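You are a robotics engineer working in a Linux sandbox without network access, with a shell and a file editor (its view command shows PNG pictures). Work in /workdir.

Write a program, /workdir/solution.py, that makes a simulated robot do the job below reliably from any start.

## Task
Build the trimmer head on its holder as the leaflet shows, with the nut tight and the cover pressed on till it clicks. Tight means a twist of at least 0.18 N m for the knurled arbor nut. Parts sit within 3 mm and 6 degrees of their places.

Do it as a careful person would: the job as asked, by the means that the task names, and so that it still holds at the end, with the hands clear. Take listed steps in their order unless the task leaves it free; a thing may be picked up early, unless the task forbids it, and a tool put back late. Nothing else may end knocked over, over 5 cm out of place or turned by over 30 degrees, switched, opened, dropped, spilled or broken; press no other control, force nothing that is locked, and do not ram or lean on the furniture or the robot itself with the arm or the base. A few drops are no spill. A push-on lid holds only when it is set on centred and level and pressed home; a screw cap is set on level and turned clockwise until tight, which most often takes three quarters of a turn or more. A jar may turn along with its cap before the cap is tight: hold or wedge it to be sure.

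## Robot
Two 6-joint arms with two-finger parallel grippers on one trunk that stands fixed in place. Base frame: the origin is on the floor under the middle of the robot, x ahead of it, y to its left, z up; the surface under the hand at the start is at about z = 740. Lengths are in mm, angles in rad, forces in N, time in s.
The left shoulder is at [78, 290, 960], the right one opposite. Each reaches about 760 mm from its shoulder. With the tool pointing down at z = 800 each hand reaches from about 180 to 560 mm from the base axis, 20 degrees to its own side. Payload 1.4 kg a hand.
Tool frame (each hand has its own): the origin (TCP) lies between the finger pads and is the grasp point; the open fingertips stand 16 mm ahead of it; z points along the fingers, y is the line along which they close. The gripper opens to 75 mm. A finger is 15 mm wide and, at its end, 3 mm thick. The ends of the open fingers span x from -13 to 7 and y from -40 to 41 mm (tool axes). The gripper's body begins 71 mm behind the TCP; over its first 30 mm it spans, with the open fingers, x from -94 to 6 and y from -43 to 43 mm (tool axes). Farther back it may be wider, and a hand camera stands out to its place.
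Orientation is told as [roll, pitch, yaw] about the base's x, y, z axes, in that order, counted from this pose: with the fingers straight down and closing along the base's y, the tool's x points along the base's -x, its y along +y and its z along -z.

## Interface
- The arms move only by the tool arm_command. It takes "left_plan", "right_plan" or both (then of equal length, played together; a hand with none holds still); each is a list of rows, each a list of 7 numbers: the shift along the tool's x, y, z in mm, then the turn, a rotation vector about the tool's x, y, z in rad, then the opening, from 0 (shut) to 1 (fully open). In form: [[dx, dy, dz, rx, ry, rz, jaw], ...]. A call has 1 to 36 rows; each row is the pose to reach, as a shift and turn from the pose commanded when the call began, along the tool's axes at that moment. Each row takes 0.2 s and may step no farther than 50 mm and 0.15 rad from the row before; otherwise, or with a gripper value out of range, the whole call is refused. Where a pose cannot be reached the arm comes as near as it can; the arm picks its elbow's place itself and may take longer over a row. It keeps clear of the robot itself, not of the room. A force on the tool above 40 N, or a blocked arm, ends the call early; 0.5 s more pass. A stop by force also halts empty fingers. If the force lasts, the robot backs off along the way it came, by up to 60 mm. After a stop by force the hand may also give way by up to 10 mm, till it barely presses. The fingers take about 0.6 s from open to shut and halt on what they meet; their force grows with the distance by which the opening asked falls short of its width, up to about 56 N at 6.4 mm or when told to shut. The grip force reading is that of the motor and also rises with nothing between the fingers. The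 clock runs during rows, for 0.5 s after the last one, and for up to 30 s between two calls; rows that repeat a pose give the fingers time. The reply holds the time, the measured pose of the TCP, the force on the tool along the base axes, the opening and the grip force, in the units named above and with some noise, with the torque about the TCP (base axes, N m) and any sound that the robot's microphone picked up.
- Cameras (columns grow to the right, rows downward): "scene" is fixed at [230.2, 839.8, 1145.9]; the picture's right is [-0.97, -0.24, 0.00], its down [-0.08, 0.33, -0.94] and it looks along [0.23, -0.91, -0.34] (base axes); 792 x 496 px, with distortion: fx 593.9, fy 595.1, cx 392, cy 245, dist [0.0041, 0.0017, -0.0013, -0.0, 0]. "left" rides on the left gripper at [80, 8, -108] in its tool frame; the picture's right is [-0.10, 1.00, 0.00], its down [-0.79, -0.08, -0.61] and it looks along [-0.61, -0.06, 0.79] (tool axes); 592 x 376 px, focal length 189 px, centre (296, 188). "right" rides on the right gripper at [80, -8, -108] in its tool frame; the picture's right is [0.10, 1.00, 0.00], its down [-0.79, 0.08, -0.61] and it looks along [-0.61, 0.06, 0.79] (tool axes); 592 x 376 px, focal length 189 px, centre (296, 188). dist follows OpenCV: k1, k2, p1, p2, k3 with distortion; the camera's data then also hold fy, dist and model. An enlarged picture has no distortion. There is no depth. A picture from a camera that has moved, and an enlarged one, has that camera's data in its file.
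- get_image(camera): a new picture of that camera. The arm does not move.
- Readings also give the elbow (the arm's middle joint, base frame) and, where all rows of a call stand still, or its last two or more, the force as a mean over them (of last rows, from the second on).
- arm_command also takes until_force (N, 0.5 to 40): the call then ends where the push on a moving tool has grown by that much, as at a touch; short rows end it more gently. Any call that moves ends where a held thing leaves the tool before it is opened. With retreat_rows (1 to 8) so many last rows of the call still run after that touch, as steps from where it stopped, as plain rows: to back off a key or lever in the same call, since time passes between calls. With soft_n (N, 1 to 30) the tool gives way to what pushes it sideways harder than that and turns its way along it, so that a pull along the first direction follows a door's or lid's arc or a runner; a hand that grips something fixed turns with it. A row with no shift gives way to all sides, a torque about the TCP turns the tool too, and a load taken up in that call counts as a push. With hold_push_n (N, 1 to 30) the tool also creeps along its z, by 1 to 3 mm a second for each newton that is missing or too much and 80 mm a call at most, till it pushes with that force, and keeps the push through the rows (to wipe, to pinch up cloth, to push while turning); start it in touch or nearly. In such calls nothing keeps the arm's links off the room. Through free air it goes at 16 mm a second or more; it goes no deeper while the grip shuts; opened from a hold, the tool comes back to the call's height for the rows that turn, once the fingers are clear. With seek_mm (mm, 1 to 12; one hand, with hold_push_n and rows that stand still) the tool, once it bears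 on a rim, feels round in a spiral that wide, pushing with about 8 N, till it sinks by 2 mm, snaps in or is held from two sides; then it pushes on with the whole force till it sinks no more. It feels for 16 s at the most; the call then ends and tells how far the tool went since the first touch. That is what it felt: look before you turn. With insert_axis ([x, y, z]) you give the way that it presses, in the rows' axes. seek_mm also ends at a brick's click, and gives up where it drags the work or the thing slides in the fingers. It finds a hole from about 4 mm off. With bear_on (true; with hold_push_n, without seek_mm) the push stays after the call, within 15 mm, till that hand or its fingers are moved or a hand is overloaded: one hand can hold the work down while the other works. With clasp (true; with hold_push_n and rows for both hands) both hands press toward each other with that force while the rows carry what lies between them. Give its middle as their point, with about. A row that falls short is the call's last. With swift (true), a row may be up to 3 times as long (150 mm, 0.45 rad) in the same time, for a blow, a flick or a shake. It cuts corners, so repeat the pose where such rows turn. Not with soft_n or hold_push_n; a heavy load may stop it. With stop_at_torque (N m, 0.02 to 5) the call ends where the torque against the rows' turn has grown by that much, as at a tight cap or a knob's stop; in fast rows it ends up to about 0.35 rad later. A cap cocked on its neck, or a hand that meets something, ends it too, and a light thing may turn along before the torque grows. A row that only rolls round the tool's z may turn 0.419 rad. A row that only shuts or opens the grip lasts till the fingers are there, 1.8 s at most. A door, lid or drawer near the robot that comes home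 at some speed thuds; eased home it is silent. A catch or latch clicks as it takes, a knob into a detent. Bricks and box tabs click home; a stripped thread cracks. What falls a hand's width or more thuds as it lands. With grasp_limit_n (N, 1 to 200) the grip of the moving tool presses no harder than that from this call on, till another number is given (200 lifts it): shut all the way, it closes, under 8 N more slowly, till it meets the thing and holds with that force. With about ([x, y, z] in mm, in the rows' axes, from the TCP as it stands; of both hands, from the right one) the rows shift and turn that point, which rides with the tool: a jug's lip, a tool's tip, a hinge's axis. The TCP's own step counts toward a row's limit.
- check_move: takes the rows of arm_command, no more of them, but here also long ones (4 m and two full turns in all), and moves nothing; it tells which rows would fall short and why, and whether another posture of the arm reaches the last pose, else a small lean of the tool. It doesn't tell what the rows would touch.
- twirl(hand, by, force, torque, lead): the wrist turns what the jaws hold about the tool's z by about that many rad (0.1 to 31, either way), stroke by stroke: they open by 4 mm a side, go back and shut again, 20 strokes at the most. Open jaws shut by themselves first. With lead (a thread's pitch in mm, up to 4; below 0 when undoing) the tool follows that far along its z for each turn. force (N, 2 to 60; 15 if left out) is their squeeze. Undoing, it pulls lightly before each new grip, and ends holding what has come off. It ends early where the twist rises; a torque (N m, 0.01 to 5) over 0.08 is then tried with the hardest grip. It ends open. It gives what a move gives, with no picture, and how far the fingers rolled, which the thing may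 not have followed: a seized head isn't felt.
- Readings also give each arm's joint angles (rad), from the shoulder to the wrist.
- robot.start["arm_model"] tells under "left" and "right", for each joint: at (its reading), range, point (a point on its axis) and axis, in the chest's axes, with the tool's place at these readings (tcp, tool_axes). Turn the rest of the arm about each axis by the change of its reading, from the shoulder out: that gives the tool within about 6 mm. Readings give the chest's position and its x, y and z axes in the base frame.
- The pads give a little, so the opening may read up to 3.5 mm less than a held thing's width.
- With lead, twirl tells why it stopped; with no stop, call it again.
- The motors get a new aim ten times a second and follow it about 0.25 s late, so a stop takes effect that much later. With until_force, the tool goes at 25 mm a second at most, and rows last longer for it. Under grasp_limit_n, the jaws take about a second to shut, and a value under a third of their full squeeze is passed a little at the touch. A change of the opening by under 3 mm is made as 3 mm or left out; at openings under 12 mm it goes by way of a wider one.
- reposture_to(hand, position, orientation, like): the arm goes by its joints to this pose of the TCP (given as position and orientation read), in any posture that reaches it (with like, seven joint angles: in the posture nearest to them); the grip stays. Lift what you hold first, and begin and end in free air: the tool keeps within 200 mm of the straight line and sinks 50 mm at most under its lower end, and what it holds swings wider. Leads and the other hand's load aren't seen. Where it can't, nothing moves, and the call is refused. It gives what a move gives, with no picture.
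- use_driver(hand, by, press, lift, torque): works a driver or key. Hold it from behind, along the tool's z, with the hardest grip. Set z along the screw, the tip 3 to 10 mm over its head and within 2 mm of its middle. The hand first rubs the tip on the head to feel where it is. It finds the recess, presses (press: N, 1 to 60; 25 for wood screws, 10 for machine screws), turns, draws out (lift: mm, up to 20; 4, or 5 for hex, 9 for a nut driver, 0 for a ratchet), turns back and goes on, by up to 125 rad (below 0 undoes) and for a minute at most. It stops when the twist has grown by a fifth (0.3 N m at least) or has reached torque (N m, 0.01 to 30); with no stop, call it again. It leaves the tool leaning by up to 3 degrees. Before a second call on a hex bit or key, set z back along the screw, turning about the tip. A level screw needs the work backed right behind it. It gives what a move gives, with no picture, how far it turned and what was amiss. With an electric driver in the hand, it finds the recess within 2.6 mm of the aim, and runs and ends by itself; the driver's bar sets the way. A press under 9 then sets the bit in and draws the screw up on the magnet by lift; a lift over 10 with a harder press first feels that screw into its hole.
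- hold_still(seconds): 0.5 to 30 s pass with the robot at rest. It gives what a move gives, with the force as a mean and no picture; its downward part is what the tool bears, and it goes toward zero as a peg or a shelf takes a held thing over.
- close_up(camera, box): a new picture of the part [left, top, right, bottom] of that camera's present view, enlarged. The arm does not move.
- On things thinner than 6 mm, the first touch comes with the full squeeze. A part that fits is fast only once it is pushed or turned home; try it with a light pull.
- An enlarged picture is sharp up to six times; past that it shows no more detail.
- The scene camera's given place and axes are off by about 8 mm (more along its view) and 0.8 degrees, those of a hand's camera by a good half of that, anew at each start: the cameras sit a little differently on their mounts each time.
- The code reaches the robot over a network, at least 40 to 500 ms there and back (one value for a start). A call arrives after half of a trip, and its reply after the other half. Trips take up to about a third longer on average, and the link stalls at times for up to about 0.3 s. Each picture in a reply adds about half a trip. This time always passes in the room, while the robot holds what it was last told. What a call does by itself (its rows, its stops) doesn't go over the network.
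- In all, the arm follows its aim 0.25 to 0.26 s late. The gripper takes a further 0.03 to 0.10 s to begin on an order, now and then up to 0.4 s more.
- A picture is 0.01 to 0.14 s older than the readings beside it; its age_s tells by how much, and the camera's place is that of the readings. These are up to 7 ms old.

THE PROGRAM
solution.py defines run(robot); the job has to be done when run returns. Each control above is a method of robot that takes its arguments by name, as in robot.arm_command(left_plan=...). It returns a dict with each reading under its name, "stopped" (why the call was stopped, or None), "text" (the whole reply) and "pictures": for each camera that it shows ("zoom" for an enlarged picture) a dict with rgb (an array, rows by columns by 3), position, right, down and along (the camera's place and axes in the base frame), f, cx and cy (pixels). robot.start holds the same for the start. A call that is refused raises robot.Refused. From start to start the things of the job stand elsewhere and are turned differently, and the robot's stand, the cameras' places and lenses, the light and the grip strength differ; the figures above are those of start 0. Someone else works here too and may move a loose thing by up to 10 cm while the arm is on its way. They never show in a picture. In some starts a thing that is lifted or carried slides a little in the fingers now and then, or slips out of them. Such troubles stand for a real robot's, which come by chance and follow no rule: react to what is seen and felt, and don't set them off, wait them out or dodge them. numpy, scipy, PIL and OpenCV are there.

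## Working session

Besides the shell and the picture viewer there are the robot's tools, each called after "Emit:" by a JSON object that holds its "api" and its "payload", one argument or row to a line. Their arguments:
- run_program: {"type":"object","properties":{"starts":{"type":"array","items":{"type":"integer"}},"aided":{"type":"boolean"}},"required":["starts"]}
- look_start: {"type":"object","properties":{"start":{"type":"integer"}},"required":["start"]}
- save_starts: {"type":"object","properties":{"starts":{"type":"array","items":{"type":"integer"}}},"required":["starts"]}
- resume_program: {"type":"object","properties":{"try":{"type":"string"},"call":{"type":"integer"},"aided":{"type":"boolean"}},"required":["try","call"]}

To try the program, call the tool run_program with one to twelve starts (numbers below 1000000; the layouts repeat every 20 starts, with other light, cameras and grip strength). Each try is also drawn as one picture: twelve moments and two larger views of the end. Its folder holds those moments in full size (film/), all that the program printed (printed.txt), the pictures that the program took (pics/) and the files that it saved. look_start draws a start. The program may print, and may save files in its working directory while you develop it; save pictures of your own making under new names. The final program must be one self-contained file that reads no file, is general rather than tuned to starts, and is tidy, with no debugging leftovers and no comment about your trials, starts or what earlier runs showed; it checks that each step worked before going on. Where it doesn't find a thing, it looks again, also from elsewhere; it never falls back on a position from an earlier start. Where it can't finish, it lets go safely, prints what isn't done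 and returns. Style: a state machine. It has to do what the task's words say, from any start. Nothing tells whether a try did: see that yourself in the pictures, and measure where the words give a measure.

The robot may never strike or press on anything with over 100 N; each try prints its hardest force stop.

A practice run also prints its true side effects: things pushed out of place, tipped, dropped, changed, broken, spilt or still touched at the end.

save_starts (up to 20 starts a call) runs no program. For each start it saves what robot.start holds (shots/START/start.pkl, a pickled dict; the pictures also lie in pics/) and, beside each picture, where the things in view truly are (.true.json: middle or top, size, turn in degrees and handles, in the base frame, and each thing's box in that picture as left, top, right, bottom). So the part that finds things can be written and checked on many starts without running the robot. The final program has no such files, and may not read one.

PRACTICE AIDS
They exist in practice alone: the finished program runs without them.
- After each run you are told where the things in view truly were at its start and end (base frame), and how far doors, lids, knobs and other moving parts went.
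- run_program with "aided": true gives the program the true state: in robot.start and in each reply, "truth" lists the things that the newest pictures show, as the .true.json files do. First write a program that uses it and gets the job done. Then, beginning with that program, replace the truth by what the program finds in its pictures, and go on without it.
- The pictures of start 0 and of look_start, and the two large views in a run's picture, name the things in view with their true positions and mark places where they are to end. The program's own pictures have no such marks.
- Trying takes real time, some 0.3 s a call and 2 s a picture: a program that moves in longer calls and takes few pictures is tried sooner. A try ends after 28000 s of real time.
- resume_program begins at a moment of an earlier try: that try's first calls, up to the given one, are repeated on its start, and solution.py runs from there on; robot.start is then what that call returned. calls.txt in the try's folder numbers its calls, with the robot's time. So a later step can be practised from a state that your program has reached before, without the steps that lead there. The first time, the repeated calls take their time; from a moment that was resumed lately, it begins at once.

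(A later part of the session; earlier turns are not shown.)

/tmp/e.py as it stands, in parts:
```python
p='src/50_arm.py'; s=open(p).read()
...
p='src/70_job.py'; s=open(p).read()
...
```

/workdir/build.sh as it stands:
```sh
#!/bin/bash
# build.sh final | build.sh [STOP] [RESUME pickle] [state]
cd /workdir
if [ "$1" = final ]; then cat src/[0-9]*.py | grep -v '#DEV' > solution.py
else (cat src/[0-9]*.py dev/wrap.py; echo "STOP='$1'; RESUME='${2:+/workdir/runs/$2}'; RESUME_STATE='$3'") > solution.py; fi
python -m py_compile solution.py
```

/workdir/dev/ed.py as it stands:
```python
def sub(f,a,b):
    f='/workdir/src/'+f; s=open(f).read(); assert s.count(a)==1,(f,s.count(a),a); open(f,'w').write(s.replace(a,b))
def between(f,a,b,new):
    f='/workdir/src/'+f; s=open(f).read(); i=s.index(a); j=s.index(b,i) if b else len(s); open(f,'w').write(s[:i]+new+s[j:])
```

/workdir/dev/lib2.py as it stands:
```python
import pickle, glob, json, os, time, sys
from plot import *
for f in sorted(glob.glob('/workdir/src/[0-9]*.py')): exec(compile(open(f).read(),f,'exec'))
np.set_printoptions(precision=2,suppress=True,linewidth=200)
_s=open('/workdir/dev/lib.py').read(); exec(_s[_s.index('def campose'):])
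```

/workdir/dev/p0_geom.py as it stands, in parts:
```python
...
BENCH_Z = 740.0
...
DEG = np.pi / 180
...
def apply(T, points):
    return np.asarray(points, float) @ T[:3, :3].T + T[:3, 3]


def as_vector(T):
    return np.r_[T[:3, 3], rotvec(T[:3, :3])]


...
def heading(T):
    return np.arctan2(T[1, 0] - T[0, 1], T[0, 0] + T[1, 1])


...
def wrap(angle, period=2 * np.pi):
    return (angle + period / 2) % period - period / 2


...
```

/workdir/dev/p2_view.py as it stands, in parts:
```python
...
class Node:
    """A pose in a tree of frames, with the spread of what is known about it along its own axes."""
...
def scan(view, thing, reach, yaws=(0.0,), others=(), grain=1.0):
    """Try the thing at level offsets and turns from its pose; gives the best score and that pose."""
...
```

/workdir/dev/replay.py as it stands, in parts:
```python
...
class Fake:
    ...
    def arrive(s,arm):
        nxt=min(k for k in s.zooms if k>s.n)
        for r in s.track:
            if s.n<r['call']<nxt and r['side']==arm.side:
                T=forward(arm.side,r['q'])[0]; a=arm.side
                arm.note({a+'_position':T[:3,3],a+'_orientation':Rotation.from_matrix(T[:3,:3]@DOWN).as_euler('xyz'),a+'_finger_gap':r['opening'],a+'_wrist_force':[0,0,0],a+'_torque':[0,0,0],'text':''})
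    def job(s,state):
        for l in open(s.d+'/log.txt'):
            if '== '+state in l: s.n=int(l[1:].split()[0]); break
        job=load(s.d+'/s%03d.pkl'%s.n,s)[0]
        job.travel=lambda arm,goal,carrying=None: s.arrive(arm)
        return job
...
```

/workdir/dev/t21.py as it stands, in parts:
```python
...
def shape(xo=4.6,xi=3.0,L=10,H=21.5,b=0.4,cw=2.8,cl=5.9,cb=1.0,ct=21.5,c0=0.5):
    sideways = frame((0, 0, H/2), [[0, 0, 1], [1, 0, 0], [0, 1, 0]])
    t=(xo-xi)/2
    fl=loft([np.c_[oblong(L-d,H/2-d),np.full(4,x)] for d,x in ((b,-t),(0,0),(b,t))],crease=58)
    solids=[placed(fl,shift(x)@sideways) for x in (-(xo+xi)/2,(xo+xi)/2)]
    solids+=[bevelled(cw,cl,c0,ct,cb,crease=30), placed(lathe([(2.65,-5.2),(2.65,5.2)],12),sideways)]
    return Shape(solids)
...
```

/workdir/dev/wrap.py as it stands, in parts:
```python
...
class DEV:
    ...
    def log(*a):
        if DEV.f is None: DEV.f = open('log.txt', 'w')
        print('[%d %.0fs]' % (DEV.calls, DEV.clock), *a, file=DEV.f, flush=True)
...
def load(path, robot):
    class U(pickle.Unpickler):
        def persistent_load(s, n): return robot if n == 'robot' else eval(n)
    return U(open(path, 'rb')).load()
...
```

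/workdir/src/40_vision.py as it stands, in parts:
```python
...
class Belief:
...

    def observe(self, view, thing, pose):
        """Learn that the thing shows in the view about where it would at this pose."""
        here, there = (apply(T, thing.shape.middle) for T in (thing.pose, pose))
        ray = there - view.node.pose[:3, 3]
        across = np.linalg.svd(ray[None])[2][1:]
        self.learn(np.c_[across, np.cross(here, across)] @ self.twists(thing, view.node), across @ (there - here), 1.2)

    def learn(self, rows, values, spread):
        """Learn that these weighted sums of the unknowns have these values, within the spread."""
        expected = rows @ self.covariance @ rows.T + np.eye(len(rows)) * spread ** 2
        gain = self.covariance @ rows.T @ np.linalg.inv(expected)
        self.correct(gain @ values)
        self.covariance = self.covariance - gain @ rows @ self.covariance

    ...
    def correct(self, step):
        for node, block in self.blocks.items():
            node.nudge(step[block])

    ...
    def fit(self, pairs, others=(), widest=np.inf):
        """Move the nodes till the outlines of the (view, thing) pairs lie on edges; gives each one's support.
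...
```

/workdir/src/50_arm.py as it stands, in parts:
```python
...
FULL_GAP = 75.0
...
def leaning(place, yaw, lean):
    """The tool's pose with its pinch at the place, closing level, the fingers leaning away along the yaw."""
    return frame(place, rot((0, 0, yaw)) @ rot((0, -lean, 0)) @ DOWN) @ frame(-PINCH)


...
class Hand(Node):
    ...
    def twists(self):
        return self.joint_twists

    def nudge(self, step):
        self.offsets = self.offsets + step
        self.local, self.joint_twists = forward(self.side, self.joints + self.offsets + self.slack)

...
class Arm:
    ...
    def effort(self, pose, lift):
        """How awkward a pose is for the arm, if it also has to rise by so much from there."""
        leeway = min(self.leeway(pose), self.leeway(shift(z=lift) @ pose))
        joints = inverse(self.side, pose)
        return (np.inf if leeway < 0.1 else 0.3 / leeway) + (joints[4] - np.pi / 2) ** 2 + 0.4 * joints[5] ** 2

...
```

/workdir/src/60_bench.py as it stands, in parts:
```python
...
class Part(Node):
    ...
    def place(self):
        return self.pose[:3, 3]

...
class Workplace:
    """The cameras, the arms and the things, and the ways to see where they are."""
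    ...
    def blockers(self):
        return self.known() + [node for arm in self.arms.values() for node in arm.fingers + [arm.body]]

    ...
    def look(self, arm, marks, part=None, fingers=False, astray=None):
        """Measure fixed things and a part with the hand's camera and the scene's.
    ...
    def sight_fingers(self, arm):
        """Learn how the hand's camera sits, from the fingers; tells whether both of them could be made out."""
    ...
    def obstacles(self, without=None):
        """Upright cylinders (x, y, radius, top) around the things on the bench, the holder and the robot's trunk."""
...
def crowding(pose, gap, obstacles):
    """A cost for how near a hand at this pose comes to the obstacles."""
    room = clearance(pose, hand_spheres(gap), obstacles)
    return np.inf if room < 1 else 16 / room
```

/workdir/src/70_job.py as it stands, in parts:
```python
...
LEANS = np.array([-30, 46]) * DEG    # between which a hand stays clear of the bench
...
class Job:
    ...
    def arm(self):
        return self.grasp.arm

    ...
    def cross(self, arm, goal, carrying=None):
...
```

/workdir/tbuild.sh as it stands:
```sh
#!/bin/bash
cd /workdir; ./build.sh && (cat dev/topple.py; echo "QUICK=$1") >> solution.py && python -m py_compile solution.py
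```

View /tmp/m.png

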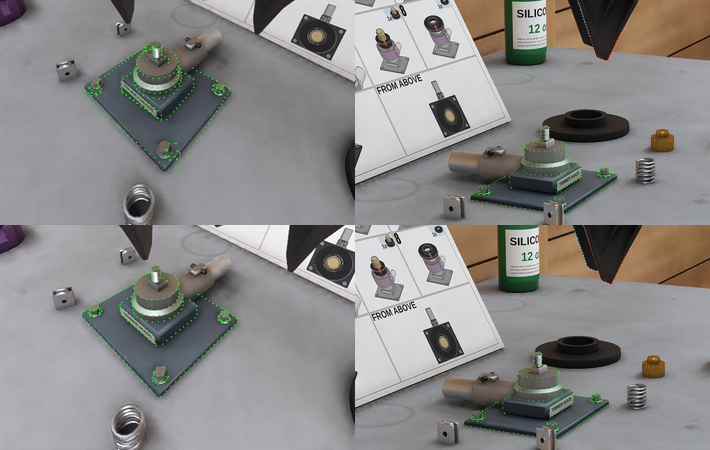

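```bash
cd /workdir && cat > dev/t71.py <<'E'
import os; os.environ['OMP_NUM_THREADS']='1'; os.environ['OPENBLAS_NUM_THREADS']='1'
exec(open('/workdir/dev/replay.py').read())
cv2.setNumThreads(1)
from multiprocessing import Pool
O={}
def match(self, pairs, widest=6):
    for view, thing in pairs:
        doubt = self.doubt(view.node, thing)
        if doubt > 3:
            reach = min(3 * doubt, 70)
            grain = max(reach / 35, 0.6)
            score, pose = scan(view, thing, reach, others=self.blockers(), grain=grain, level=False)[0]
            if O.get('v'): print(view.node.name, type(thing).__name__, 'doubt %.1f score %.2f'%(doubt,score), (pose-thing.pose)[:3,3].round(1))
            if score > 0.05:
                self.belief.observe(view, thing, pose)
    r=self.belief.fit(pairs, self.blockers(), widest=widest)
    if O.get('v'): print('   ->',np.round(r,2), np.round(self.arms['right'].hand.offsets/DEG,1), self.holder.place.round(1))
    return r
Workplace.match=match
d='/workdir/runs/044_start404'
O['v']=1
f=Fake(d); job=f.job('calibrate'); w=job.world; arm=w.arms['right']; b=w.belief
f.arrive(arm); w.sight_fingers(arm)
print(w.look(arm,[w.holder],fingers=True))
E
python dev/t71.py | head -60
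```

```text
right Part doubt 21.3 score 0.17 [-6.5 25.7  9.9]
scene Node doubt 10.0 score 0.25 [5.  2.1 2. ]
scene Node doubt 4.1 score 0.00 [0. 0. 0.]
   -> [0.16 0.5  0.7  0.73] [-1.2  1.6 -2.6  4.4  2.4  2.5] [558.1 -12.1 739.8]
right Part doubt 23.4 score 0.15 [-5.5 24.6 10.2]
scene Node doubt 10.3 score 0.28 [6.  2.5 2.8]
scene Node doubt 4.1 score 0.00 [0. 0. 0.]
   -> [0.16 0.5  0.69 0.66] [-1.   1.6 -2.7  4.6  2.6  2.5] [557.6 -12.2 739.8]
right Part doubt 23.6 score 0.11 [ 1.  20.3 13.6]
scene Node doubt 10.3 score 0.26 [10.9  6.5 -6.5]
scene Node doubt 4.3 score 0.00 [0. 0. 0.]
   -> [0.13 0.5  0.65 0.74] [-1.5  0.8 -1.1  3.5  2.1  2.8] [556.4 -13.2 740.2]
right Part doubt 23.2 score 0.14 [-3.6 19.   9.4]
scene Node doubt 10.1 score 0.22 [ 2.4 -0.6  9.2]
scene Node doubt 4.2 score 0.00 [0. 0. 0.]
   -> [0.14 0.5  0.75 0.77] [-1.7  1.2 -1.5  3.4  1.3  2.7] [558.1 -11.9 739.5]
right Part doubt 23.5 score 0.17 [-14.9  26.3   1.9]
scene Node doubt 10.4 score 0.28 [ 7.6  4.2 -2.6]
scene Node doubt 4.1 score 0.00 [0. 0. 0.]
   -> [0.16 0.49 0.69 0.61] [-0.7  1.8 -3.3  5.3  3.5  2.2] [557.5 -13.  739.9]
right Part doubt 23.7 score 0.13 [-11.7   8.9  -5.4]
scene Node doubt 10.4 score 0.29 [13.8  8.4 -9.5]
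scene Node doubt 4.3 score 0.00 [0. 0. 0.]
   -> [0.25 0.49 0.69 0.27] [-1.2  1.  -1.8  5.1  2.9  1.5] [553.4 -15.4 740.1]
right Part doubt 23.3 score 0.20 [-24.4  36.6  -5.1]
scene Node doubt 10.2 score 0.21 [5.2 1.2 7.3]
scene Node doubt 3.9 score 0.00 [0. 0. 0.]
   -> [0.14 0.5  0.71 0.58] [-1.1 -0.1  0.7  2.2  2.1  3.3] [553.9 -11.6 739.7]
right Part doubt 23.2 score 0.13 [-3.8 21.   9.4]
scene Node doubt 10.0 score 0.21 [ 1.5 -1.8 12.7]
scene Node doubt 4.1 score 0.00 [0. 0. 0.]
   -> [0.13 0.5  0.74 0.73] [-1.8  0.6 -0.   2.1  0.8  3.4] [556.5 -10.6 739.5]
right Part doubt 23.6 score 0.14 [ 2.9 12.8 10.8]
scene Node doubt 10.4 score 0.31 [ 8.6  5.4 -6.3]
scene Node doubt 4.4 score 0.00 [0. 0. 0.]
   -> [0.24 0.49 0.7  0.3 ] [-1.3  2.7 -4.7  6.2  2.7  1.3] [558.7 -12.6 740. ]
right Part doubt 23.3 score 0.13 [-8.6 25.9  7.5]
scene Node doubt 10.3 score 0.25 [4.8 1.5 4.8]
scene Node doubt 4.0 score 0.00 [0. 0. 0.]
   -> [0.15 0.5  0.57 0.58] [ 0.8  2.  -4.2  6.1  6.1  1.6] [557.8 -14.  739.5]
right Part doubt 23.1 score 0.13 [-6.8 18.2  4.4]
scene Node doubt 9.9 score 0.18 [-1.  -4.5 19.7]
scene Node doubt 4.1 score 0.00 [0. 0. 0.]
   -> [0.11 0.5  0.72 0.61] [-1.5  0.9 -0.7  2.8  1.1  3.7] [556.8 -10.7 739.1]
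right Part doubt 23.2 score 0.13 [-5.2 10.6  2. ]
scene Node doubt 10.0 score 0.21 [ 4.1 -0.8 14.1]
scene Node doubt 4.1 score 0.00 [0. 0. 0.]
   -> [0.18 0.49 0.68 0.27] [-0.5  1.  -1.8  4.8  3.6  2. ] [553.4 -14.  739.1]
[0.15591985117365445, 0]
```

```bash
cd /workdir && cat >> dev/t71.py <<'E'
print('third')
f=Fake(d); f.n=57; job=load(d+'/s057.pkl',f)[0]; w=job.world; arm=w.arms['right']; b=w.belief
f.arrive(arm); w.sight_fingers(arm)
print(w.look(arm,[w.holder],fingers=True)); good=arm.hand.offsets.copy(); print(np.round(arm.hand.joints,2), np.round(as_vector(arm.camera.local)/Node.units,1))
print('first, told')
f=Fake(d); job=f.job('calibrate'); w=job.world; arm=w.arms['right']; b=w.belief
f.arrive(arm); w.sight_fingers(arm); arm.hand.nudge(good);print(np.round(arm.hand.joints,2), np.round(as_vector(arm.camera.local)/Node.units,1))
print(w.look(arm,[w.holder],fingers=True))
E
python dev/t71.py | sed -n '/third/,$p' | grep -v "^scene" | head -50
```

```text
third
right Part doubt 21.6 score 0.20 [-6.5 22.1 11.8]
   -> [0.16 0.5  0.69 0.35] [-0.2  1.8 -3.4  5.7  4.1  3.1] [557.1 -15.3 739.5]
right Part doubt 23.8 score 0.19 [-7.2 21.7 10.8]
   -> [0.16 0.5  0.7  0.52] [-0.3  1.8 -3.4  5.5  4.2  3.3] [558.2 -15.7 739.6]
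right Part doubt 23.8 score 0.17 [ 5.8 21.8 21.7]
   -> [0.16 0.5  0.65 0.41] [ 1.   2.7 -5.6  7.1  6.2  2.7] [560.4 -14.7 739.6]
right Part doubt 23.8 score 0.20 [-5.2 30.5 18. ]
   -> [0.14 0.5  0.71 0.61] [ 0.1  0.7 -1.4  4.3  4.1  4.4] [554.  -13.5 739.6]
right Part doubt 23.9 score 0.14 [12.5  8.4 19.1]
   -> [0.15 0.5  0.71 0.8 ] [-1.8  1.2 -1.8  3.8  1.6  3.4] [559.2 -17.1 739.9]
right Part doubt 23.8 score 0.20 [-10.7  14.5   2. ]
   -> [0.5  0.5  0.74 0.78] [-2.5  2.6 -3.6  5.3 -1.6 -3.3] [552.3 -10.1 740.1]
[0.502348626018773, 0]
[ 0.42  0.65  1.31  0.69  1.48 -0.17] [  76.7   -0.9 -103.6  -30.1  -26.9   81.4]
first, told
[ 0.49  0.71  1.2   0.74  1.51 -0.11] [  77.    -1.2 -103.1  -30.3  -27.    81.3]
right Part doubt 21.3 score 0.19 [-10.5   4.2  -6.8]
   -> [0.48 0.5  0.75 0.74] [-3.   3.3 -5.   6.  -1.7 -4. ] [556.5 -12.3 740.1]
[0.48093762461624806, 0]
```

```bash
cd /workdir && cat > dev/t72.py <<'E'
import os; os.environ['OMP_NUM_THREADS']='1'; os.environ['OPENBLAS_NUM_THREADS']='1'
exec(open('/workdir/dev/replay.py').read())
cv2.setNumThreads(1)
from multiprocessing import Pool
O={}
def match(self, pairs, widest=6):
    O['n']+=1
    for view, thing in pairs:
        doubt = self.doubt(view.node, thing)
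        if doubt > 3:
            reach = min(3 * doubt, 70)
            grain = max(reach / 35, 0.6)
            yaws = np.arange(-3,4)*O['step']*DEG if O['step'] and thing is self.holder and doubt>10 else (0,)
            score, pose = scan(view, thing, reach, yaws, others=self.blockers(), grain=grain, level=False)[0]
            if score > 0.05:
                turned = wrap(heading(pose)-heading(thing.pose))
                here, there = (apply(T, thing.shape.middle) for T in (thing.pose, pose))
                ray = there - view.node.pose[:3, 3]
                across = np.linalg.svd(ray[None])[2][1:]
                rows, values = np.c_[across, np.cross(here, across)], across @ (there - here)
                if len(yaws)>1:
                    rows, values = np.r_[rows, [[0,0,0,0,0,O['k']]]], np.r_[values, O['k']*turned]
                self.belief.learn(rows @ self.belief.twists(thing, view.node), values, 1.2)
    return self.belief.fit(pairs, self.blockers(), widest=widest)
Workplace.match=match
def one(a):
    d,seed,opt=a; O.update(opt); O['n']=0
    f=Fake(d); job=f.job('calibrate'); w=job.world; arm=w.arms['right']; b=w.belief
    rng=np.random.default_rng(seed+int(d[-3:])*10)
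    if seed: b.correct(np.linalg.cholesky(b.covariance)@rng.normal(size=len(b.covariance))*0.8)
    f.arrive(arm); w.sight_fingers(arm)
    return w.look(arm,[w.holder],fingers=True)[0], O['n']
if __name__=='__main__':
  D=sorted(glob.glob('/workdir/runs/044_*'))
  with Pool(2) as p:
    for opt in eval(sys.argv[1]):
        t0=time.time(); jobs=[(d,s,opt) for d in D for s in range(8)]; R=np.array(p.map(one,jobs,1)); r=R[:,0]
        print(opt,'bad',(r<0.31).sum(),'weak',(r<0.42).sum(),'of',len(r),'matches',R[:,1].sum(),'%.0fs'%(time.time()-t0),[j[0][-3:]+':%d'%j[1] for j,x in zip(jobs,r) if x<0.42],flush=True)
E
python dev/t72.py "[dict(step=0),dict(step=2.5,k=50),dict(step=3,k=35)]"
```

```text
{'step': 0} bad 12 weak 19 of 64 matches 256.0 20s ['301:0', '301:1', '301:2', '301:3', '301:4', '301:5', '301:6', '301:7', '404:0', '404:1', '404:2', '404:3', '404:4', '404:5', '404:7', '405:3', '408:5', '408:6', '012:5']
Still running in the background as job /tmp/bash_jobs.1000/0e3c4ce7d411 (pid 3595).
```

```bash
cd /workdir && ps aux --sort=-%cpu | head -5 | cut -c1-200; cat /tmp/bash_jobs.1000/0e3c4ce7d411/stderr | tail; free -m; grep "r:hold" runs/044_start301/log.txt | head -3
```

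```text
USER       PID %CPU %MEM    VSZ   RSS TTY      STAT START   TIME COMMAND
root        51  6.2  0.0      0     0 ?        S    20:53   2:07 [kswapd0]
               total        used        free      shared  buff/cache   available
Mem:            3984        1928        2104          13         151        2056
Swap:              0           0           0
[19 54s]   v011 0/1 r:hold 41 | s:hold 48,f 64,f 51
[23 57s]   v013 0/1 r:hold 39 | s:hold 47,f 31,f 50
```

```bash
cd /workdir && kill -- -$(cat /tmp/bash_jobs.1000/0e3c4ce7d411/pid); sed -i 's/with Pool(2) as p/with Pool(2,maxtasksperchild=3) as p/; s/x<0.42/x<0.35/; s/r<0.42/r<0.35/' dev/t72.py && timeout 500 python dev/t72.py "[dict(step=0),dict(step=2.5,k=50),dict(step=3,k=35)]"
```

```text
{'step': 0} bad 12 weak 13 of 64 matches 256.0 20s ['301:1', '301:3', '301:6', '404:0', '404:1', '404:2', '404:3', '404:4', '404:5', '404:7', '405:3', '408:6', '012:5']
{'step': 2.5, 'k': 50} bad 2 weak 2 of 64 matches 156.0 23s ['404:1', '405:3']
{'step': 3, 'k': 35} bad 5 weak 6 of 64 matches 175.0 25s ['301:3', '404:1', '404:2', '404:5', '405:3', '408:6']
```

```bash
cd /workdir && PYTHONPATH=dev python - <<'E'
from ed import *
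between('40_vision.py','    def observe(self','    def learn(self','''    def observe(self, view, thing, pose, lever=0.0):
        """Learn that the thing shows in the view about where it would at this pose; with a lever (mm), its turn too."""
        here, there = (apply(T, thing.shape.middle) for T in (thing.pose, pose))
        ray = there - view.node.pose[:3, 3]
        across = np.linalg.svd(ray[None])[2][1:]
        rows = np.r_[np.c_[across, np.cross(here, across)], [(0, 0, 0, 0, 0, lever)]]
        values = np.r_[across @ (there - here), lever * wrap(heading(pose) - heading(thing.pose))]
        self.learn(rows @ self.twists(thing, view.node), values, 1.2)

''')
sub('60_bench.py','''                reach = min(3 * doubt, 70)
                grain = max(reach / 35, 0.6)
                score, pose = scan(view, thing, reach, others=self.blockers(), grain=grain, level=False)[0]
                if score > 0.05:
                    self.belief.observe(view, thing, pose)
''','''                reach, turning = min(3 * doubt, 70), thing is self.holder and doubt > 10
                yaws = np.arange(-4, 5) * 2 * DEG if turning else [0.0]
                score, pose = scan(view, thing, reach, yaws, self.blockers(), max(reach / 35, 0.6), level=False)[0]
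                if score > 0.05:
                    self.belief.observe(view, thing, pose, lever=50 * turning)
''')
E
sed -n '/def observe/,/def tie/p' src/40_vision.py; ./build.sh; sed 's/^Workplace.match=match/_m=Workplace.match\ndef mm(s,p): O["n"]+=1; return _m0(s,p)\n_m0=Workplace.match; Workplace.match=mm/' dev/t72.py > dev/t73.py; head -5 dev/lib2.py; timeout 500 python dev/t73.py "[dict(step=0)]"
```

```text
    def observe(self, view, thing, pose, lever=0.0):
        """Learn that the thing shows in the view about where it would at this pose; with a lever (mm), its turn too."""
        here, there = (apply(T, thing.shape.middle) for T in (thing.pose, pose))
        ray = there - view.node.pose[:3, 3]
        across = np.linalg.svd(ray[None])[2][1:]
        rows = np.r_[np.c_[across, np.cross(here, across)], [(0, 0, 0, 0, 0, lever)]]
        values = np.r_[across @ (there - here), lever * wrap(heading(pose) - heading(thing.pose))]
        self.learn(rows @ self.twists(thing, view.node), values, 1.2)

    def learn(self, rows, values, spread):
        """Learn that these weighted sums of the unknowns have these values, within the spread."""
        expected = rows @ self.covariance @ rows.T + np.eye(len(rows)) * spread ** 2
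        gain = self.covariance @ rows.T @ np.linalg.inv(expected)
        self.correct(gain @ values)
        self.covariance = self.covariance - gain @ rows @ self.covariance

    def tie(self, node, rows, spread):
import pickle, glob, json, os, time, sys
from plot import *
for f in sorted(glob.glob('/workdir/src/[0-9]*.py')): exec(compile(open(f).read(),f,'exec'))
np.set_printoptions(precision=2,suppress=True,linewidth=200)
_s=open('/workdir/dev/lib.py').read(); exec(_s[_s.index('def campose'):])
{'step': 0} bad 2 weak 2 of 64 matches 159.0 25s ['404:1', '405:3']
```

```bash
cd /workdir && ./tbuild.sh True
```

```text
(no output)
```

Emit:
{"api": "run_program", "payload": {
  "starts": [401,402,404,405]
}}

```text
start 401: the program ran to its end; ended at 333 s after 171 calls; force stops 0; side effects: th eyelet0 is still touched; picture: runs/045_start401/film.png
truly, at the start (base frame, mm): guard cup middle [358.0, 84.0, 746.0], turned -53.0 degrees; spool housing middle [411.0, 304.0, 759.0], turned -51.0 degrees; line eyelet middle [471.0, 197.0, 751.0], turned -100.0 degrees; line eyelet middle [584.0, 145.0, 751.0], turned -64.0 degrees; spool spring middle [421.0, -19.0, 752.0], turned -71.0 degrees; wound spool middle [466.0, -265.0, 771.0], turned -100.0 degrees; knurled arbor nut middle [440.0, -164.0, 751.0], turned -115.0 degrees; spool cover middle [673.0, -280.0, 750.0], turned -126.0 degrees
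truly, at the end (base frame, mm): guard cup middle [358.0, 84.0, 746.0], turned -53.0 degrees; spool housing middle [411.0, 304.0, 759.0], turned -51.0 degrees; line eyelet middle [267.0, -67.0, 819.0], turned -162.0 degrees; line eyelet middle [584.0, 145.0, 751.0], turned -64.0 degrees; spool spring middle [421.0, -19.0, 752.0], turned -71.0 degrees; wound spool middle [466.0, -265.0, 771.0], turned -100.0 degrees; knurled arbor nut middle [380.0, -146.0, 751.0], turned -125.0 degrees; spool cover middle [673.0, -280.0, 750.0], turned -126.0 degrees
stands arbor nut 0.5
setback: a pose is out of reach
setback: a pose is out of reach
setback: a pose is out of reach
setback: a pose is out of reach
setback: a pose is out of reach
setback: a pose is out of reach
setback: a pose is out of reach
setback: a pose is out of reach
setback: a pose is out of reach
not done: line eyelet, line eyelet, spool spring
setback: a pose is out of reach

start 402: the program ran to its end; ended at 562 s after 292 calls; force stops 0; side effects: none; picture: runs/045_start402/film.png
truly, at the start (base frame, mm): guard cup middle [407.0, 183.0, 746.0], turned -107.0 degrees; spool housing middle [432.0, 313.0, 759.0], turned -100.0 degrees; line eyelet middle [575.0, 210.0, 751.0], turned -106.0 degrees; line eyelet middle [551.0, 107.0, 751.0], turned -101.0 degrees; spool spring middle [527.0, -137.0, 752.0], turned -84.0 degrees; wound spool middle [405.0, -234.0, 771.0], turned -83.0 degrees; knurled arbor nut middle [378.0, -30.0, 751.0], turned -106.0 degrees; spool cover middle [556.0, -314.0, 750.0], turned -99.0 degrees
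truly, at the end (base frame, mm): guard cup middle [407.0, 183.0, 746.0], turned -107.0 degrees; spool housing middle [432.0, 313.0, 759.0], turned -100.0 degrees; line eyelet middle [575.0, 210.0, 751.0], turned -106.0 degrees; line eyelet middle [551.0, 107.0, 751.0], turned -101.0 degrees; spool spring middle [527.0, -137.0, 752.0], turned -84.0 degrees; wound spool middle [405.0, -234.0, 771.0], turned -83.0 degrees; knurled arbor nut middle [380.0, -98.0, 754.0], turned -133.0 degrees; spool cover middle [556.0, -314.0, 750.0], turned -99.0 degrees
setback: there is no room to stand the arbor nut up
setback: there is no room to stand the arbor nut up
setback: there is no room to stand the arbor nut up
setback: there is no room to stand the arbor nut up
setback: there is no room to stand the arbor nut up
setback: there is no room to stand the arbor nut up
setback: there is no room to stand the arbor nut up
setback: the arbor nut is not where it was seen
setback: there is no room to stand the arbor nut up
not done: arbor nut, line eyelet, line eyelet, spool spring

start 404: the program ran to its end; ended at 822 s after 316 calls; force stops 0; side effects: none; picture: runs/045_start404/film.png
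truly, at the start (base frame, mm): guard cup middle [350.0, 112.0, 746.0], turned -96.0 degrees; spool housing middle [471.0, 319.0, 759.0], turned -75.0 degrees; line eyelet middle [591.0, 117.0, 751.0], turned -93.0 degrees; line eyelet middle [491.0, 94.0, 751.0], turned -112.0 degrees; spool spring middle [464.0, -71.0, 752.0], turned -58.0 degrees; wound spool middle [408.0, -275.0, 771.0], turned -109.0 degrees; knurled arbor nut middle [495.0, -195.0, 751.0], turned -126.0 degrees; spool cover middle [615.0, -232.0, 750.0], turned -93.0 degrees
truly, at the end (base frame, mm): guard cup middle [350.0, 112.0, 746.0], turned -96.0 degrees; spool housing middle [471.0, 319.0, 759.0], turned -75.0 degrees; line eyelet middle [558.0, 138.0, 750.0], turned 5.0 degrees; line eyelet middle [491.0, 94.0, 751.0], turned -112.0 degrees; spool spring middle [515.0, -324.0, 752.0], turned 108.0 degrees; wound spool middle [408.0, -275.0, 771.0], turned -109.0 degrees; knurled arbor nut middle [374.0, -197.0, 751.0], turned -92.0 degrees; spool cover middle [615.0, -232.0, 750.0], turned -93.0 degrees
stands arbor nut 0
setback: no hand can get at the line eyelet
setback: no hand can get at the line eyelet
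stands line eyelet 2
stands line eyelet 0.5
setback: dev: not seen
setback: the spool spring is nowhere to be seen
stands spool spring 2.5
the trimmer head is built

start 405: the program ran to its end; ended at 1895 s after 531 calls; force stops 0; side effects: none; picture: runs/045_start405/film.png
truly, at the start (base frame, mm): guard cup middle [374.0, 24.0, 746.0], turned -107.0 degrees; spool housing middle [599.0, 334.0, 759.0], turned -103.0 degrees; line eyelet middle [616.0, 210.0, 751.0], turned -93.0 degrees; line eyelet middle [456.0, 130.0, 751.0], turned -91.0 degrees; spool spring middle [514.0, -123.0, 752.0], turned -92.0 degrees; wound spool middle [411.0, -238.0, 771.0], turned -81.0 degrees; knurled arbor nut middle [468.0, -107.0, 751.0], turned -55.0 degrees; spool cover middle [565.0, -266.0, 750.0], turned -90.0 degrees
truly, at the end (base frame, mm): guard cup middle [374.0, 24.0, 746.0], turned -107.0 degrees; spool housing middle [599.0, 334.0, 759.0], turned -103.0 degrees; line eyelet middle [616.0, 210.0, 751.0], turned -93.0 degrees; line eyelet middle [347.0, -58.0, 751.0], turned -167.0 degrees; spool spring middle [369.0, -31.0, 751.0], turned 49.0 degrees; wound spool middle [411.0, -238.0, 771.0], turned -81.0 degrees; knurled arbor nut middle [433.0, -389.0, 751.0], turned 73.0 degrees; spool cover middle [565.0, -266.0, 750.0], turned -90.0 degrees
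setback: stopped in row 4 (right hand): the held thing left the tool; the commanded pose is now the measured one
setback: the arbor nut is gone from under the hand
setback: the arbor nut is gone from under the hand
stands arbor nut 4.0
stands line eyelet 0.5
stands line eyelet 0
setback: the spool spring is not where it was seen
setback: no hand can get at the spool spring
setback: no hand can get at the spool spring
setback: no hand can get at the spool spring
setback: no hand can get at the spool spring
setback: no hand can get at the spool spring
setback: no hand can get at the spool spring
setback: no hand can get at the spool spring
setback: no hand can get at the spool spring
not done: spool spring
```

```bash
cd /workdir && grep -v "guess\|candidates\|cpu" runs/045_start401/log.txt | cut -c1-170 | sed -n '/STANDS/,$p' | head -60; grep -n "r:hold" runs/045_start404/log.txt | head -2
```

```text
[116 276s] STANDS arbor nut 0.5
[116 276s] == find:eyelet
[116 276s] KNOCK (1.57, 0)
[116 276s] plan line eyelet left [  2.5 -11.1  34.    0.    0.   -0.6]
[120 282s]   v044 confirmed line eyelet 89 l:eyel 42
[120 282s] plan line eyelet/90/21 right [-14.8  78.6  46.    0.    0.    0. ]
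[127 297s]   v045 0/1 r:eyel 39 | s:eyel 39,f 55,f 58
[129 303s]    settle 1 h -0.9 [0.23 0.34] [-0.78 -3.28 -2.72  1.79 -0.12  0.1 ]
[129 303s] grip error [ 0.   0.1 -0.9  0.   0.1 -0.1] [ 0.1 -0.5 -0.3]
[131 306s] gap 19.5 [-0.69 -1.04 -0.06]
[134 308s]   v046 0/1 r:eyel 45 | s:eyel 40
[134 308s] in hand [-0.6  0.3 -0.8  0.4  0.7 -0.5] 19.5
[136 314s] 
[136 314s] SETBACK a pose is out of reach
[136 314s] == recover:eyelet
[139 315s]   v047 0/1 r:eyel 55 | s:eyel 30
[140 316s] 
[140 316s] SETBACK a pose is out of reach
[140 316s] == recover:eyelet
[143 317s]   v048 0/1 r:eyel 56 | s:eyel 36
[144 319s] 
[144 319s] SETBACK a pose is out of reach
[144 319s] == recover:eyelet
[147 320s]   v049 0/1 r:eyel 56 | s:eyel 34
[148 321s] 
[148 321s] SETBACK a pose is out of reach
[148 321s] == recover:eyelet
[151 322s]   v050 0/1 r:eyel 56 | s:eyel 37
[152 323s] 
[152 323s] SETBACK a pose is out of reach
[152 323s] == recover:eyelet
[155 324s]   v051 0/1 r:eyel 57 | s:eyel 40
[156 325s] 
[156 325s] SETBACK a pose is out of reach
[156 325s] == recover:eyelet
[159 326s]   v052 0/1 r:eyel 56 | s:eyel 38
[160 327s] 
[160 327s] SETBACK a pose is out of reach
[160 327s] == recover:eyelet
[163 328s]   v053 0/1 r:eyel 57 | s:eyel 38
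[164 329s] 
[164 329s] SETBACK a pose is out of reach
[164 329s] == recover:eyelet
[167 330s]   v054 0/1 r:eyel 56 | s:eyel 38
[168 332s] 
[168 332s] SETBACK a pose is out of reach
[168 332s] == give_up:eyelet
[170 332s]   v055 0/1 r:eyel 56 | s:eyel 36
[171 333s] 
[171 333s] SETBACK a pose is out of reach
57:[17 51s]   v011 0/1 r:hold 49 | s:hold 51,f 75,f 74
59:[21 55s]   v013 0/1 r:hold 45 | s:hold 48,f 75,f 26
```

```bash
cd /workdir && cat src/30_parts.py | sed -n 1,144p | grep -v "^$" | tail -95; grep -n "def bench_spots" -A14 src/*.py
```

```text
    floor = [(points, faces[:48], 60), lathe([(47.7, 0), (47.7, 4), (14, 4), (14, 0)], closed=True, crease=None)]
    section = np.array([(45, 0, 0), (45, 0, 38), (48, 0, 38), (48, 0, 0)])
    wall = loft([section @ rot((0, 0, a)).T for a in np.linspace(20 * DEG, 160 * DEG, 13)])
    ear = np.array([(6.4, 16), (17.4, 16), (17.4, 38), (7.4, 38), (6.4, 36)])
    outward = frame((42.5, 0, 0), [[0, 0, 1], [1, 0, 0], [0, 1, 0]])
    half = [wall] + [placed(prism(outline, 0, 5, crease=50), outward)
                     for outline in (ear, ear[::-1] * [-1, 1], oblong(17.4, 6.5) + [0, 9.5])]
    return Shape(floor + half + [placed(solid, turn(z=np.pi)) for solid in half])
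def eyelet_shape():
    sideways = frame((0, 0, 10.6), [[0, 0, 1], [1, 0, 0], [0, 1, 0]])
    levels = ((0.4, -1), (0, 0), (0.4, 1))
    flange = loft([np.c_[oblong(10 - inset, 10.6 - inset), np.full(4, x)] for inset, x in levels], crease=58)
    bore = placed(lathe([(2.65, -5.2), (2.65, 5.2)], 12), sideways)
    return Shape([bevelled(2.9, 5.9, 0, 21.2, 0.6, crease=30), bore]
                 + [placed(flange, shift(x) @ sideways) for x in (-3.92, 3.92)])
def spring_shape():
    wire = np.array([(9.6 + 1.15 * np.sin(a), 0, 1.1 + 1.15 * np.cos(a)) for a in np.arange(6) * np.pi / 3])
    return Shape([loft([apply(upright(UP * 4.36 * np.clip(turns - 0.5, 0, 5), 2 * np.pi * turns), wire)
                        for turns in np.linspace(0, 6, 85)], crease=179)])
def finger_shape():
    """The finger on the tool's +y side, its tip's inner face at y = 0, with its share of the gripper's body."""
    levels = ((-27, 6, -46.6, 2, 14.5), (-10, 6, -30.7, 0.85, 7.5), (14.5, 6, -8, -0.1, 3.3), (16, 5.5, -5.3, -0.1, 3))
    rings = [np.array([(far, inner, z), (near, inner, z), (near - 1, outer, z), (far, outer - 0.7, z)])
             for z, near, far, inner, outer in levels]
    points, faces, _ = loft(rings)
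    root = [np.array([(far, 3, z), (6, 3, z), (6, 25, z), (far, 25, z)]) for z, far in ((-62, -96), (-45, -84))]
    return Shape([(points, np.r_[faces[:-4], faces[-3::2]], 179), loft(root + rings[:1], crease=None)])
def body_shape():
    return Shape([placed(prism(oblong(51, 43), -82, -60, crease=None), shift(-44)),
                  placed(lathe([(30, -200), (30, -82)], 8, crease=None), shift(-44))])
def is_purple(red, green, blue):
    return green < 0.75 * np.minimum(red, blue)
def is_warm(red, green, blue):
    return (blue < 0.5 * red) & (blue < green)
def is_sandy(red, green, blue):
    return (blue < 0.75 * red) & (blue < green)
def is_plain(red, green, blue):
    return (blue > 0.55 * red) & (green > 0.8 * np.minimum(red, blue))
@dataclass(frozen=True)
class Kind:
    """What is known of a part beforehand; heights are in mm."""
    name: str
    shape: Shape
    radius: float
    height: float
    tint: object            # test that the part's colour passes
    share: float = 0.6      # how much of its picture has that colour, at least
    clear: float = 0.25     # the support that tells it from other things
    period: float = 0       # the turn after which it looks the same; 0 if it is round
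    notch: float = 0        # how finely its turn has to be searched
    grip_height: float = 0  # where the fingertips take it
    grip_width: float = 0
    grip_aside: float = 0   # distance of the grip from the part's axis
    squeeze: float = 20     # N
    hover: float = 6        # how far over the entry it is lined up
    play: float = 0.6       # how closely it has to be lined up
    entry: float = 0        # height of its foot on the holder when it first meets what guides it
    seat: float = 0         # height of its foot on the holder when it is home
    ends: int = 1           # on how many of its ends it may stand
    tipped: float = 0       # by how much it has toppled about its y axis
    @property
    def keyed(self):
        """Whether it only fits two ways round."""
        return self.period == np.pi
    def yaws(self, step):
        """The turns at which it has to be tried in a search."""
        return np.arange(0, self.period, step) if self.period else [0.0]
    def toppled(self, tipped, spin=0.0):
        """The part as it lies when it has been turned about its axis and then tipped over."""
        pose = turn(y=tipped) @ upright((0, 0, -self.height / 2), spin)
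        x, y, z = apply(pose, self.shape.vertices).T
        shape = Shape([placed(solid, shift(z=-z.min()) @ pose) for solid in self.shape.solids])
        return replace(self, shape=shape, radius=np.hypot(x, y).max(), height=np.ptp(z), period=2 * np.pi,
                       notch=10 * DEG, grip_height=max(-z.min(), 9), grip_width=np.ptp(y), tipped=tipped)
HOLDER = Kind("holder", holder_shape(), 85, 69, is_plain, period=2 * np.pi, notch=1.5 * DEG)
CUP = Kind("guard cup", Shape([lathe([(28, 0), (28, 13), (12, 13), (12, 10), (25, 10), (25, 0)], closed=True)]),
           28, 13, is_plain, grip_height=9.5, grip_width=56, entry=48, seat=38)
HOUSING = Kind("spool housing", housing_shape(), 48, 38, is_purple, share=0.4, period=np.pi, notch=3 * DEG,
               grip_height=24, grip_width=4, grip_aside=46.3, squeeze=30, entry=55, seat=51)
NUT = Kind("arbor nut", Shape([lathe([(13.65, 0), (13.65, 16), (7.85, 16), (7.85, 21.5), (6.75, 23)], 24, crease=45)]),
           13.65, 23, is_warm, share=0.4, grip_height=11.5, grip_width=27.3, entry=69, seat=55)
EYELET = Kind("line eyelet", eyelet_shape(), 11, 21, is_plain, clear=0.26, period=np.pi, notch=7.5 * DEG,
              grip_height=12.5, grip_width=10, squeeze=30, entry=89, seat=67, ends=2)
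SPRING = Kind("spool spring", spring_shape(), 10.7, 24, is_plain, clear=0.2, period=2 * np.pi, notch=22.5 * DEG,
              grip_height=16, grip_width=21.3, squeeze=12, entry=78, seat=71, ends=2)
SPOOL = Kind("wound spool", Shape([lathe([(38.5, 0), (38.5, 3), (34.7, 3), (34.7, 23), (38.5, 23), (38.5, 26),
                                          (20, 26), (20, 54), (17, 60)], crease=45)]),
             38.5, 60, is_sandy, share=0.1, grip_height=44, grip_width=40, hover=11, play=1, entry=89, seat=59.5)
COVER = Kind("spool cover", Shape([lathe([(54.5, 0), (54.5, 10), (27, 10), (27, 21), (21, 21), (21, 7), (50, 7),
                                          (50, 0)], closed=True)]),
             54.5, 21, is_plain, grip_height=19, grip_width=54, squeeze=30, hover=14, play=1.2, entry=107, seat=82)
TOPPLED = {NUT: [NUT.toppled(90 * DEG), NUT.toppled(135 * DEG)],
           EYELET: [EYELET.toppled(90 * DEG), EYELET.toppled(90 * DEG, 90 * DEG)],
           SPRING: [SPRING.toppled(90 * DEG), SPRING.toppled(90 * DEG, 90 * DEG), SPRING.toppled(90 * DEG, np.pi)]}
FINGER, BODY = finger_shape(), body_shape()
src/10_geom.py:82:def bench_spots(around=None, reach=0.0):
src/10_geom.py-83-    """Places on the bench, 60 mm apart, that a hand can get to; only those near a given place, if any."""
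src/10_geom.py-84-    grid = np.stack(np.meshgrid(np.arange(270, 760, 60), np.arange(-450, 451, 60), [BENCH_Z]), -1).reshape(-1, 3)
src/10_geom.py-85-    keep = np.hypot(grid[:, 0] - SHOULDER[0], np.abs(grid[:, 1]) - SHOULDER[1]) < 740
src/10_geom.py-86-    if around is not None:
src/10_geom.py-87-        keep &= np.linalg.norm((grid - around)[:, :2], axis=1) < reach + 43
src/10_geom.py-88-    return grid[keep]
src/10_geom.py-89-
src/10_geom.py-90-
```

```bash
cd /workdir && cat > dev/t74.py <<'E'
exec(open('/workdir/dev/replay.py').read())
exec(open('/workdir/dev/topple.py').read())
d='/workdir/runs/045_start402'
f=Fake(d); ls=[l for l in open(d+'/log.txt') if '== stand_up' in l]; print(ls[:2])
job=f.job('stand_up'); w=job.world; arm=job.arm; obstacles=w.obstacles(); print(arm.side, arm.hand.offsets/DEG)
for lift in (50,30):
  for free in (1,0):
    print('lift',lift,'free',free)
    for x in range(630,260,-60):
        row=[]
        for y in range(90,-451,-60):
            best=(np.inf,0)
            for yaw in np.arange(-150,151,10)*DEG:
                poses=[leaning((x,y,BENCH_Z+10),yaw,l) for l in LEANS]
                c=sum(arm.effort(p,lift) for p in poses)
                if c<np.inf and not free: c+=4*sum(crowding(p,FULL_GAP,obstacles) for p in poses)
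                best=min(best,(c,yaw/DEG))
            row.append('%4.1f/%4d'%best if best[0]<np.inf else '    -    ')
        print(x,' '.join(row))
E
python dev/t74.py
```

```text
['[81 191s] == stand_up:nut\n', '[107 230s] == stand_up:nut\n']
right [-0.11  1.89 -3.65  3.29  0.41 -0.59]
lift 50 free 1
630     -         -         -         -         -         -         -         -         -         -    
570     -         -         -         -         -         -         -         -         -         -    
510     -         -         -         -      5.8/ -70  5.2/ -70  4.9/ -80  4.9/  80  5.2/  70  5.7/  70
450     -         -      5.6/ 119  4.6/ 110  4.2/ 100  3.8/ -59  3.8/  70  3.8/  70  3.8/  59  4.2/-100
390     -      5.3/ 130  4.3/ -40  3.7/ 100  3.3/ -40  3.1/  80  3.0/ -50  3.0/  50  3.1/ -80  3.2/  40
330  5.7/ -29  4.3/ 130  3.6/ 110  3.0/ 100  2.9/ -29  3.0/ -40  3.1/ -50  3.1/  50  3.0/  40  2.9/  29
270  4.7/ -20  3.7/ 130  3.0/ -10  2.9/ 100  3.2/ 100  3.5/  90  3.7/ -59  3.7/  59  3.5/ -90  3.2/-100
lift 50 free 0
630     -         -         -         -         -         -         -         -         -         -    
570     -         -         -         -         -         -         -         -         -         -    
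510     -         -         -         -         -         -         -         -         -         -    
450     -         -         -     16.5/ 110     -         -         -         -     16.0/-100  8.7/  50
390     -     15.3/ 130  7.9/ 119 11.0/ -29     -         -         -         -      6.3/ -59  5.1/  40
330 10.8/ 140  6.9/ 130  9.1/ 130  6.4/  80 15.0/  50     -         -      7.9/ -50  4.7/ -70  4.5/ -70
270     -         -      7.7/ 100  6.1/  90  6.3/  90  6.7/  90  8.3/  80  7.0/ -70  6.3/ -90  6.0/ -90
lift 30 free 1
630     -         -         -         -         -         -         -         -         -         -    
570     -         -         -         -         -         -         -         -         -         -    
510     -         -         -         -      5.6/ -70  4.8/ -70  4.7/ -80  4.7/  80  4.8/  70  5.5/  70
450     -         -      5.2/ 119  4.4/ -50  3.9/ -50  3.6/  80  3.4/  70  3.5/ -70  3.6/ -80  3.9/  50
390     -      5.0/ 130  4.2/ -40  3.4/ 100  3.1/ -40  2.9/ -40  2.8/  59  2.8/ -59  2.9/  40  3.1/  40
330  5.2/ 140  4.1/ 130  3.3/ 110  2.9/ -20  2.8/  80  2.9/  70  3.0/ -50  3.0/  50  2.9/ -70  2.8/ -80
270  4.4/ 140  3.4/ -10  2.9/ 110  2.8/ 100  3.1/ 100  3.4/  90  3.6/ -59  3.6/  59  3.4/ -90  3.1/-100
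lift 30 free 0
630     -         -         -         -         -         -         -         -         -         -    
570     -         -         -         -         -         -         -         -         -         -    
510     -         -         -         -         -         -         -         -     43.2/ -90     -    
450     -         -         -     16.3/ 110     -         -         -         -     15.9/-100  8.3/  50
390     -     15.0/ 130  7.7/ 119 10.5/ -29     -         -         -         -      5.8/ -59  4.9/  40
330 10.3/ 140  6.7/ 119  9.0/ 130  5.7/  80 14.3/  50     -         -      7.7/ -50  4.6/ -70  4.3/ -70
270     -         -      6.8/  90  6.0/  90  6.2/  90  6.7/  90  8.3/  80  6.9/ -70  6.2/ -90  5.9/ -90
```

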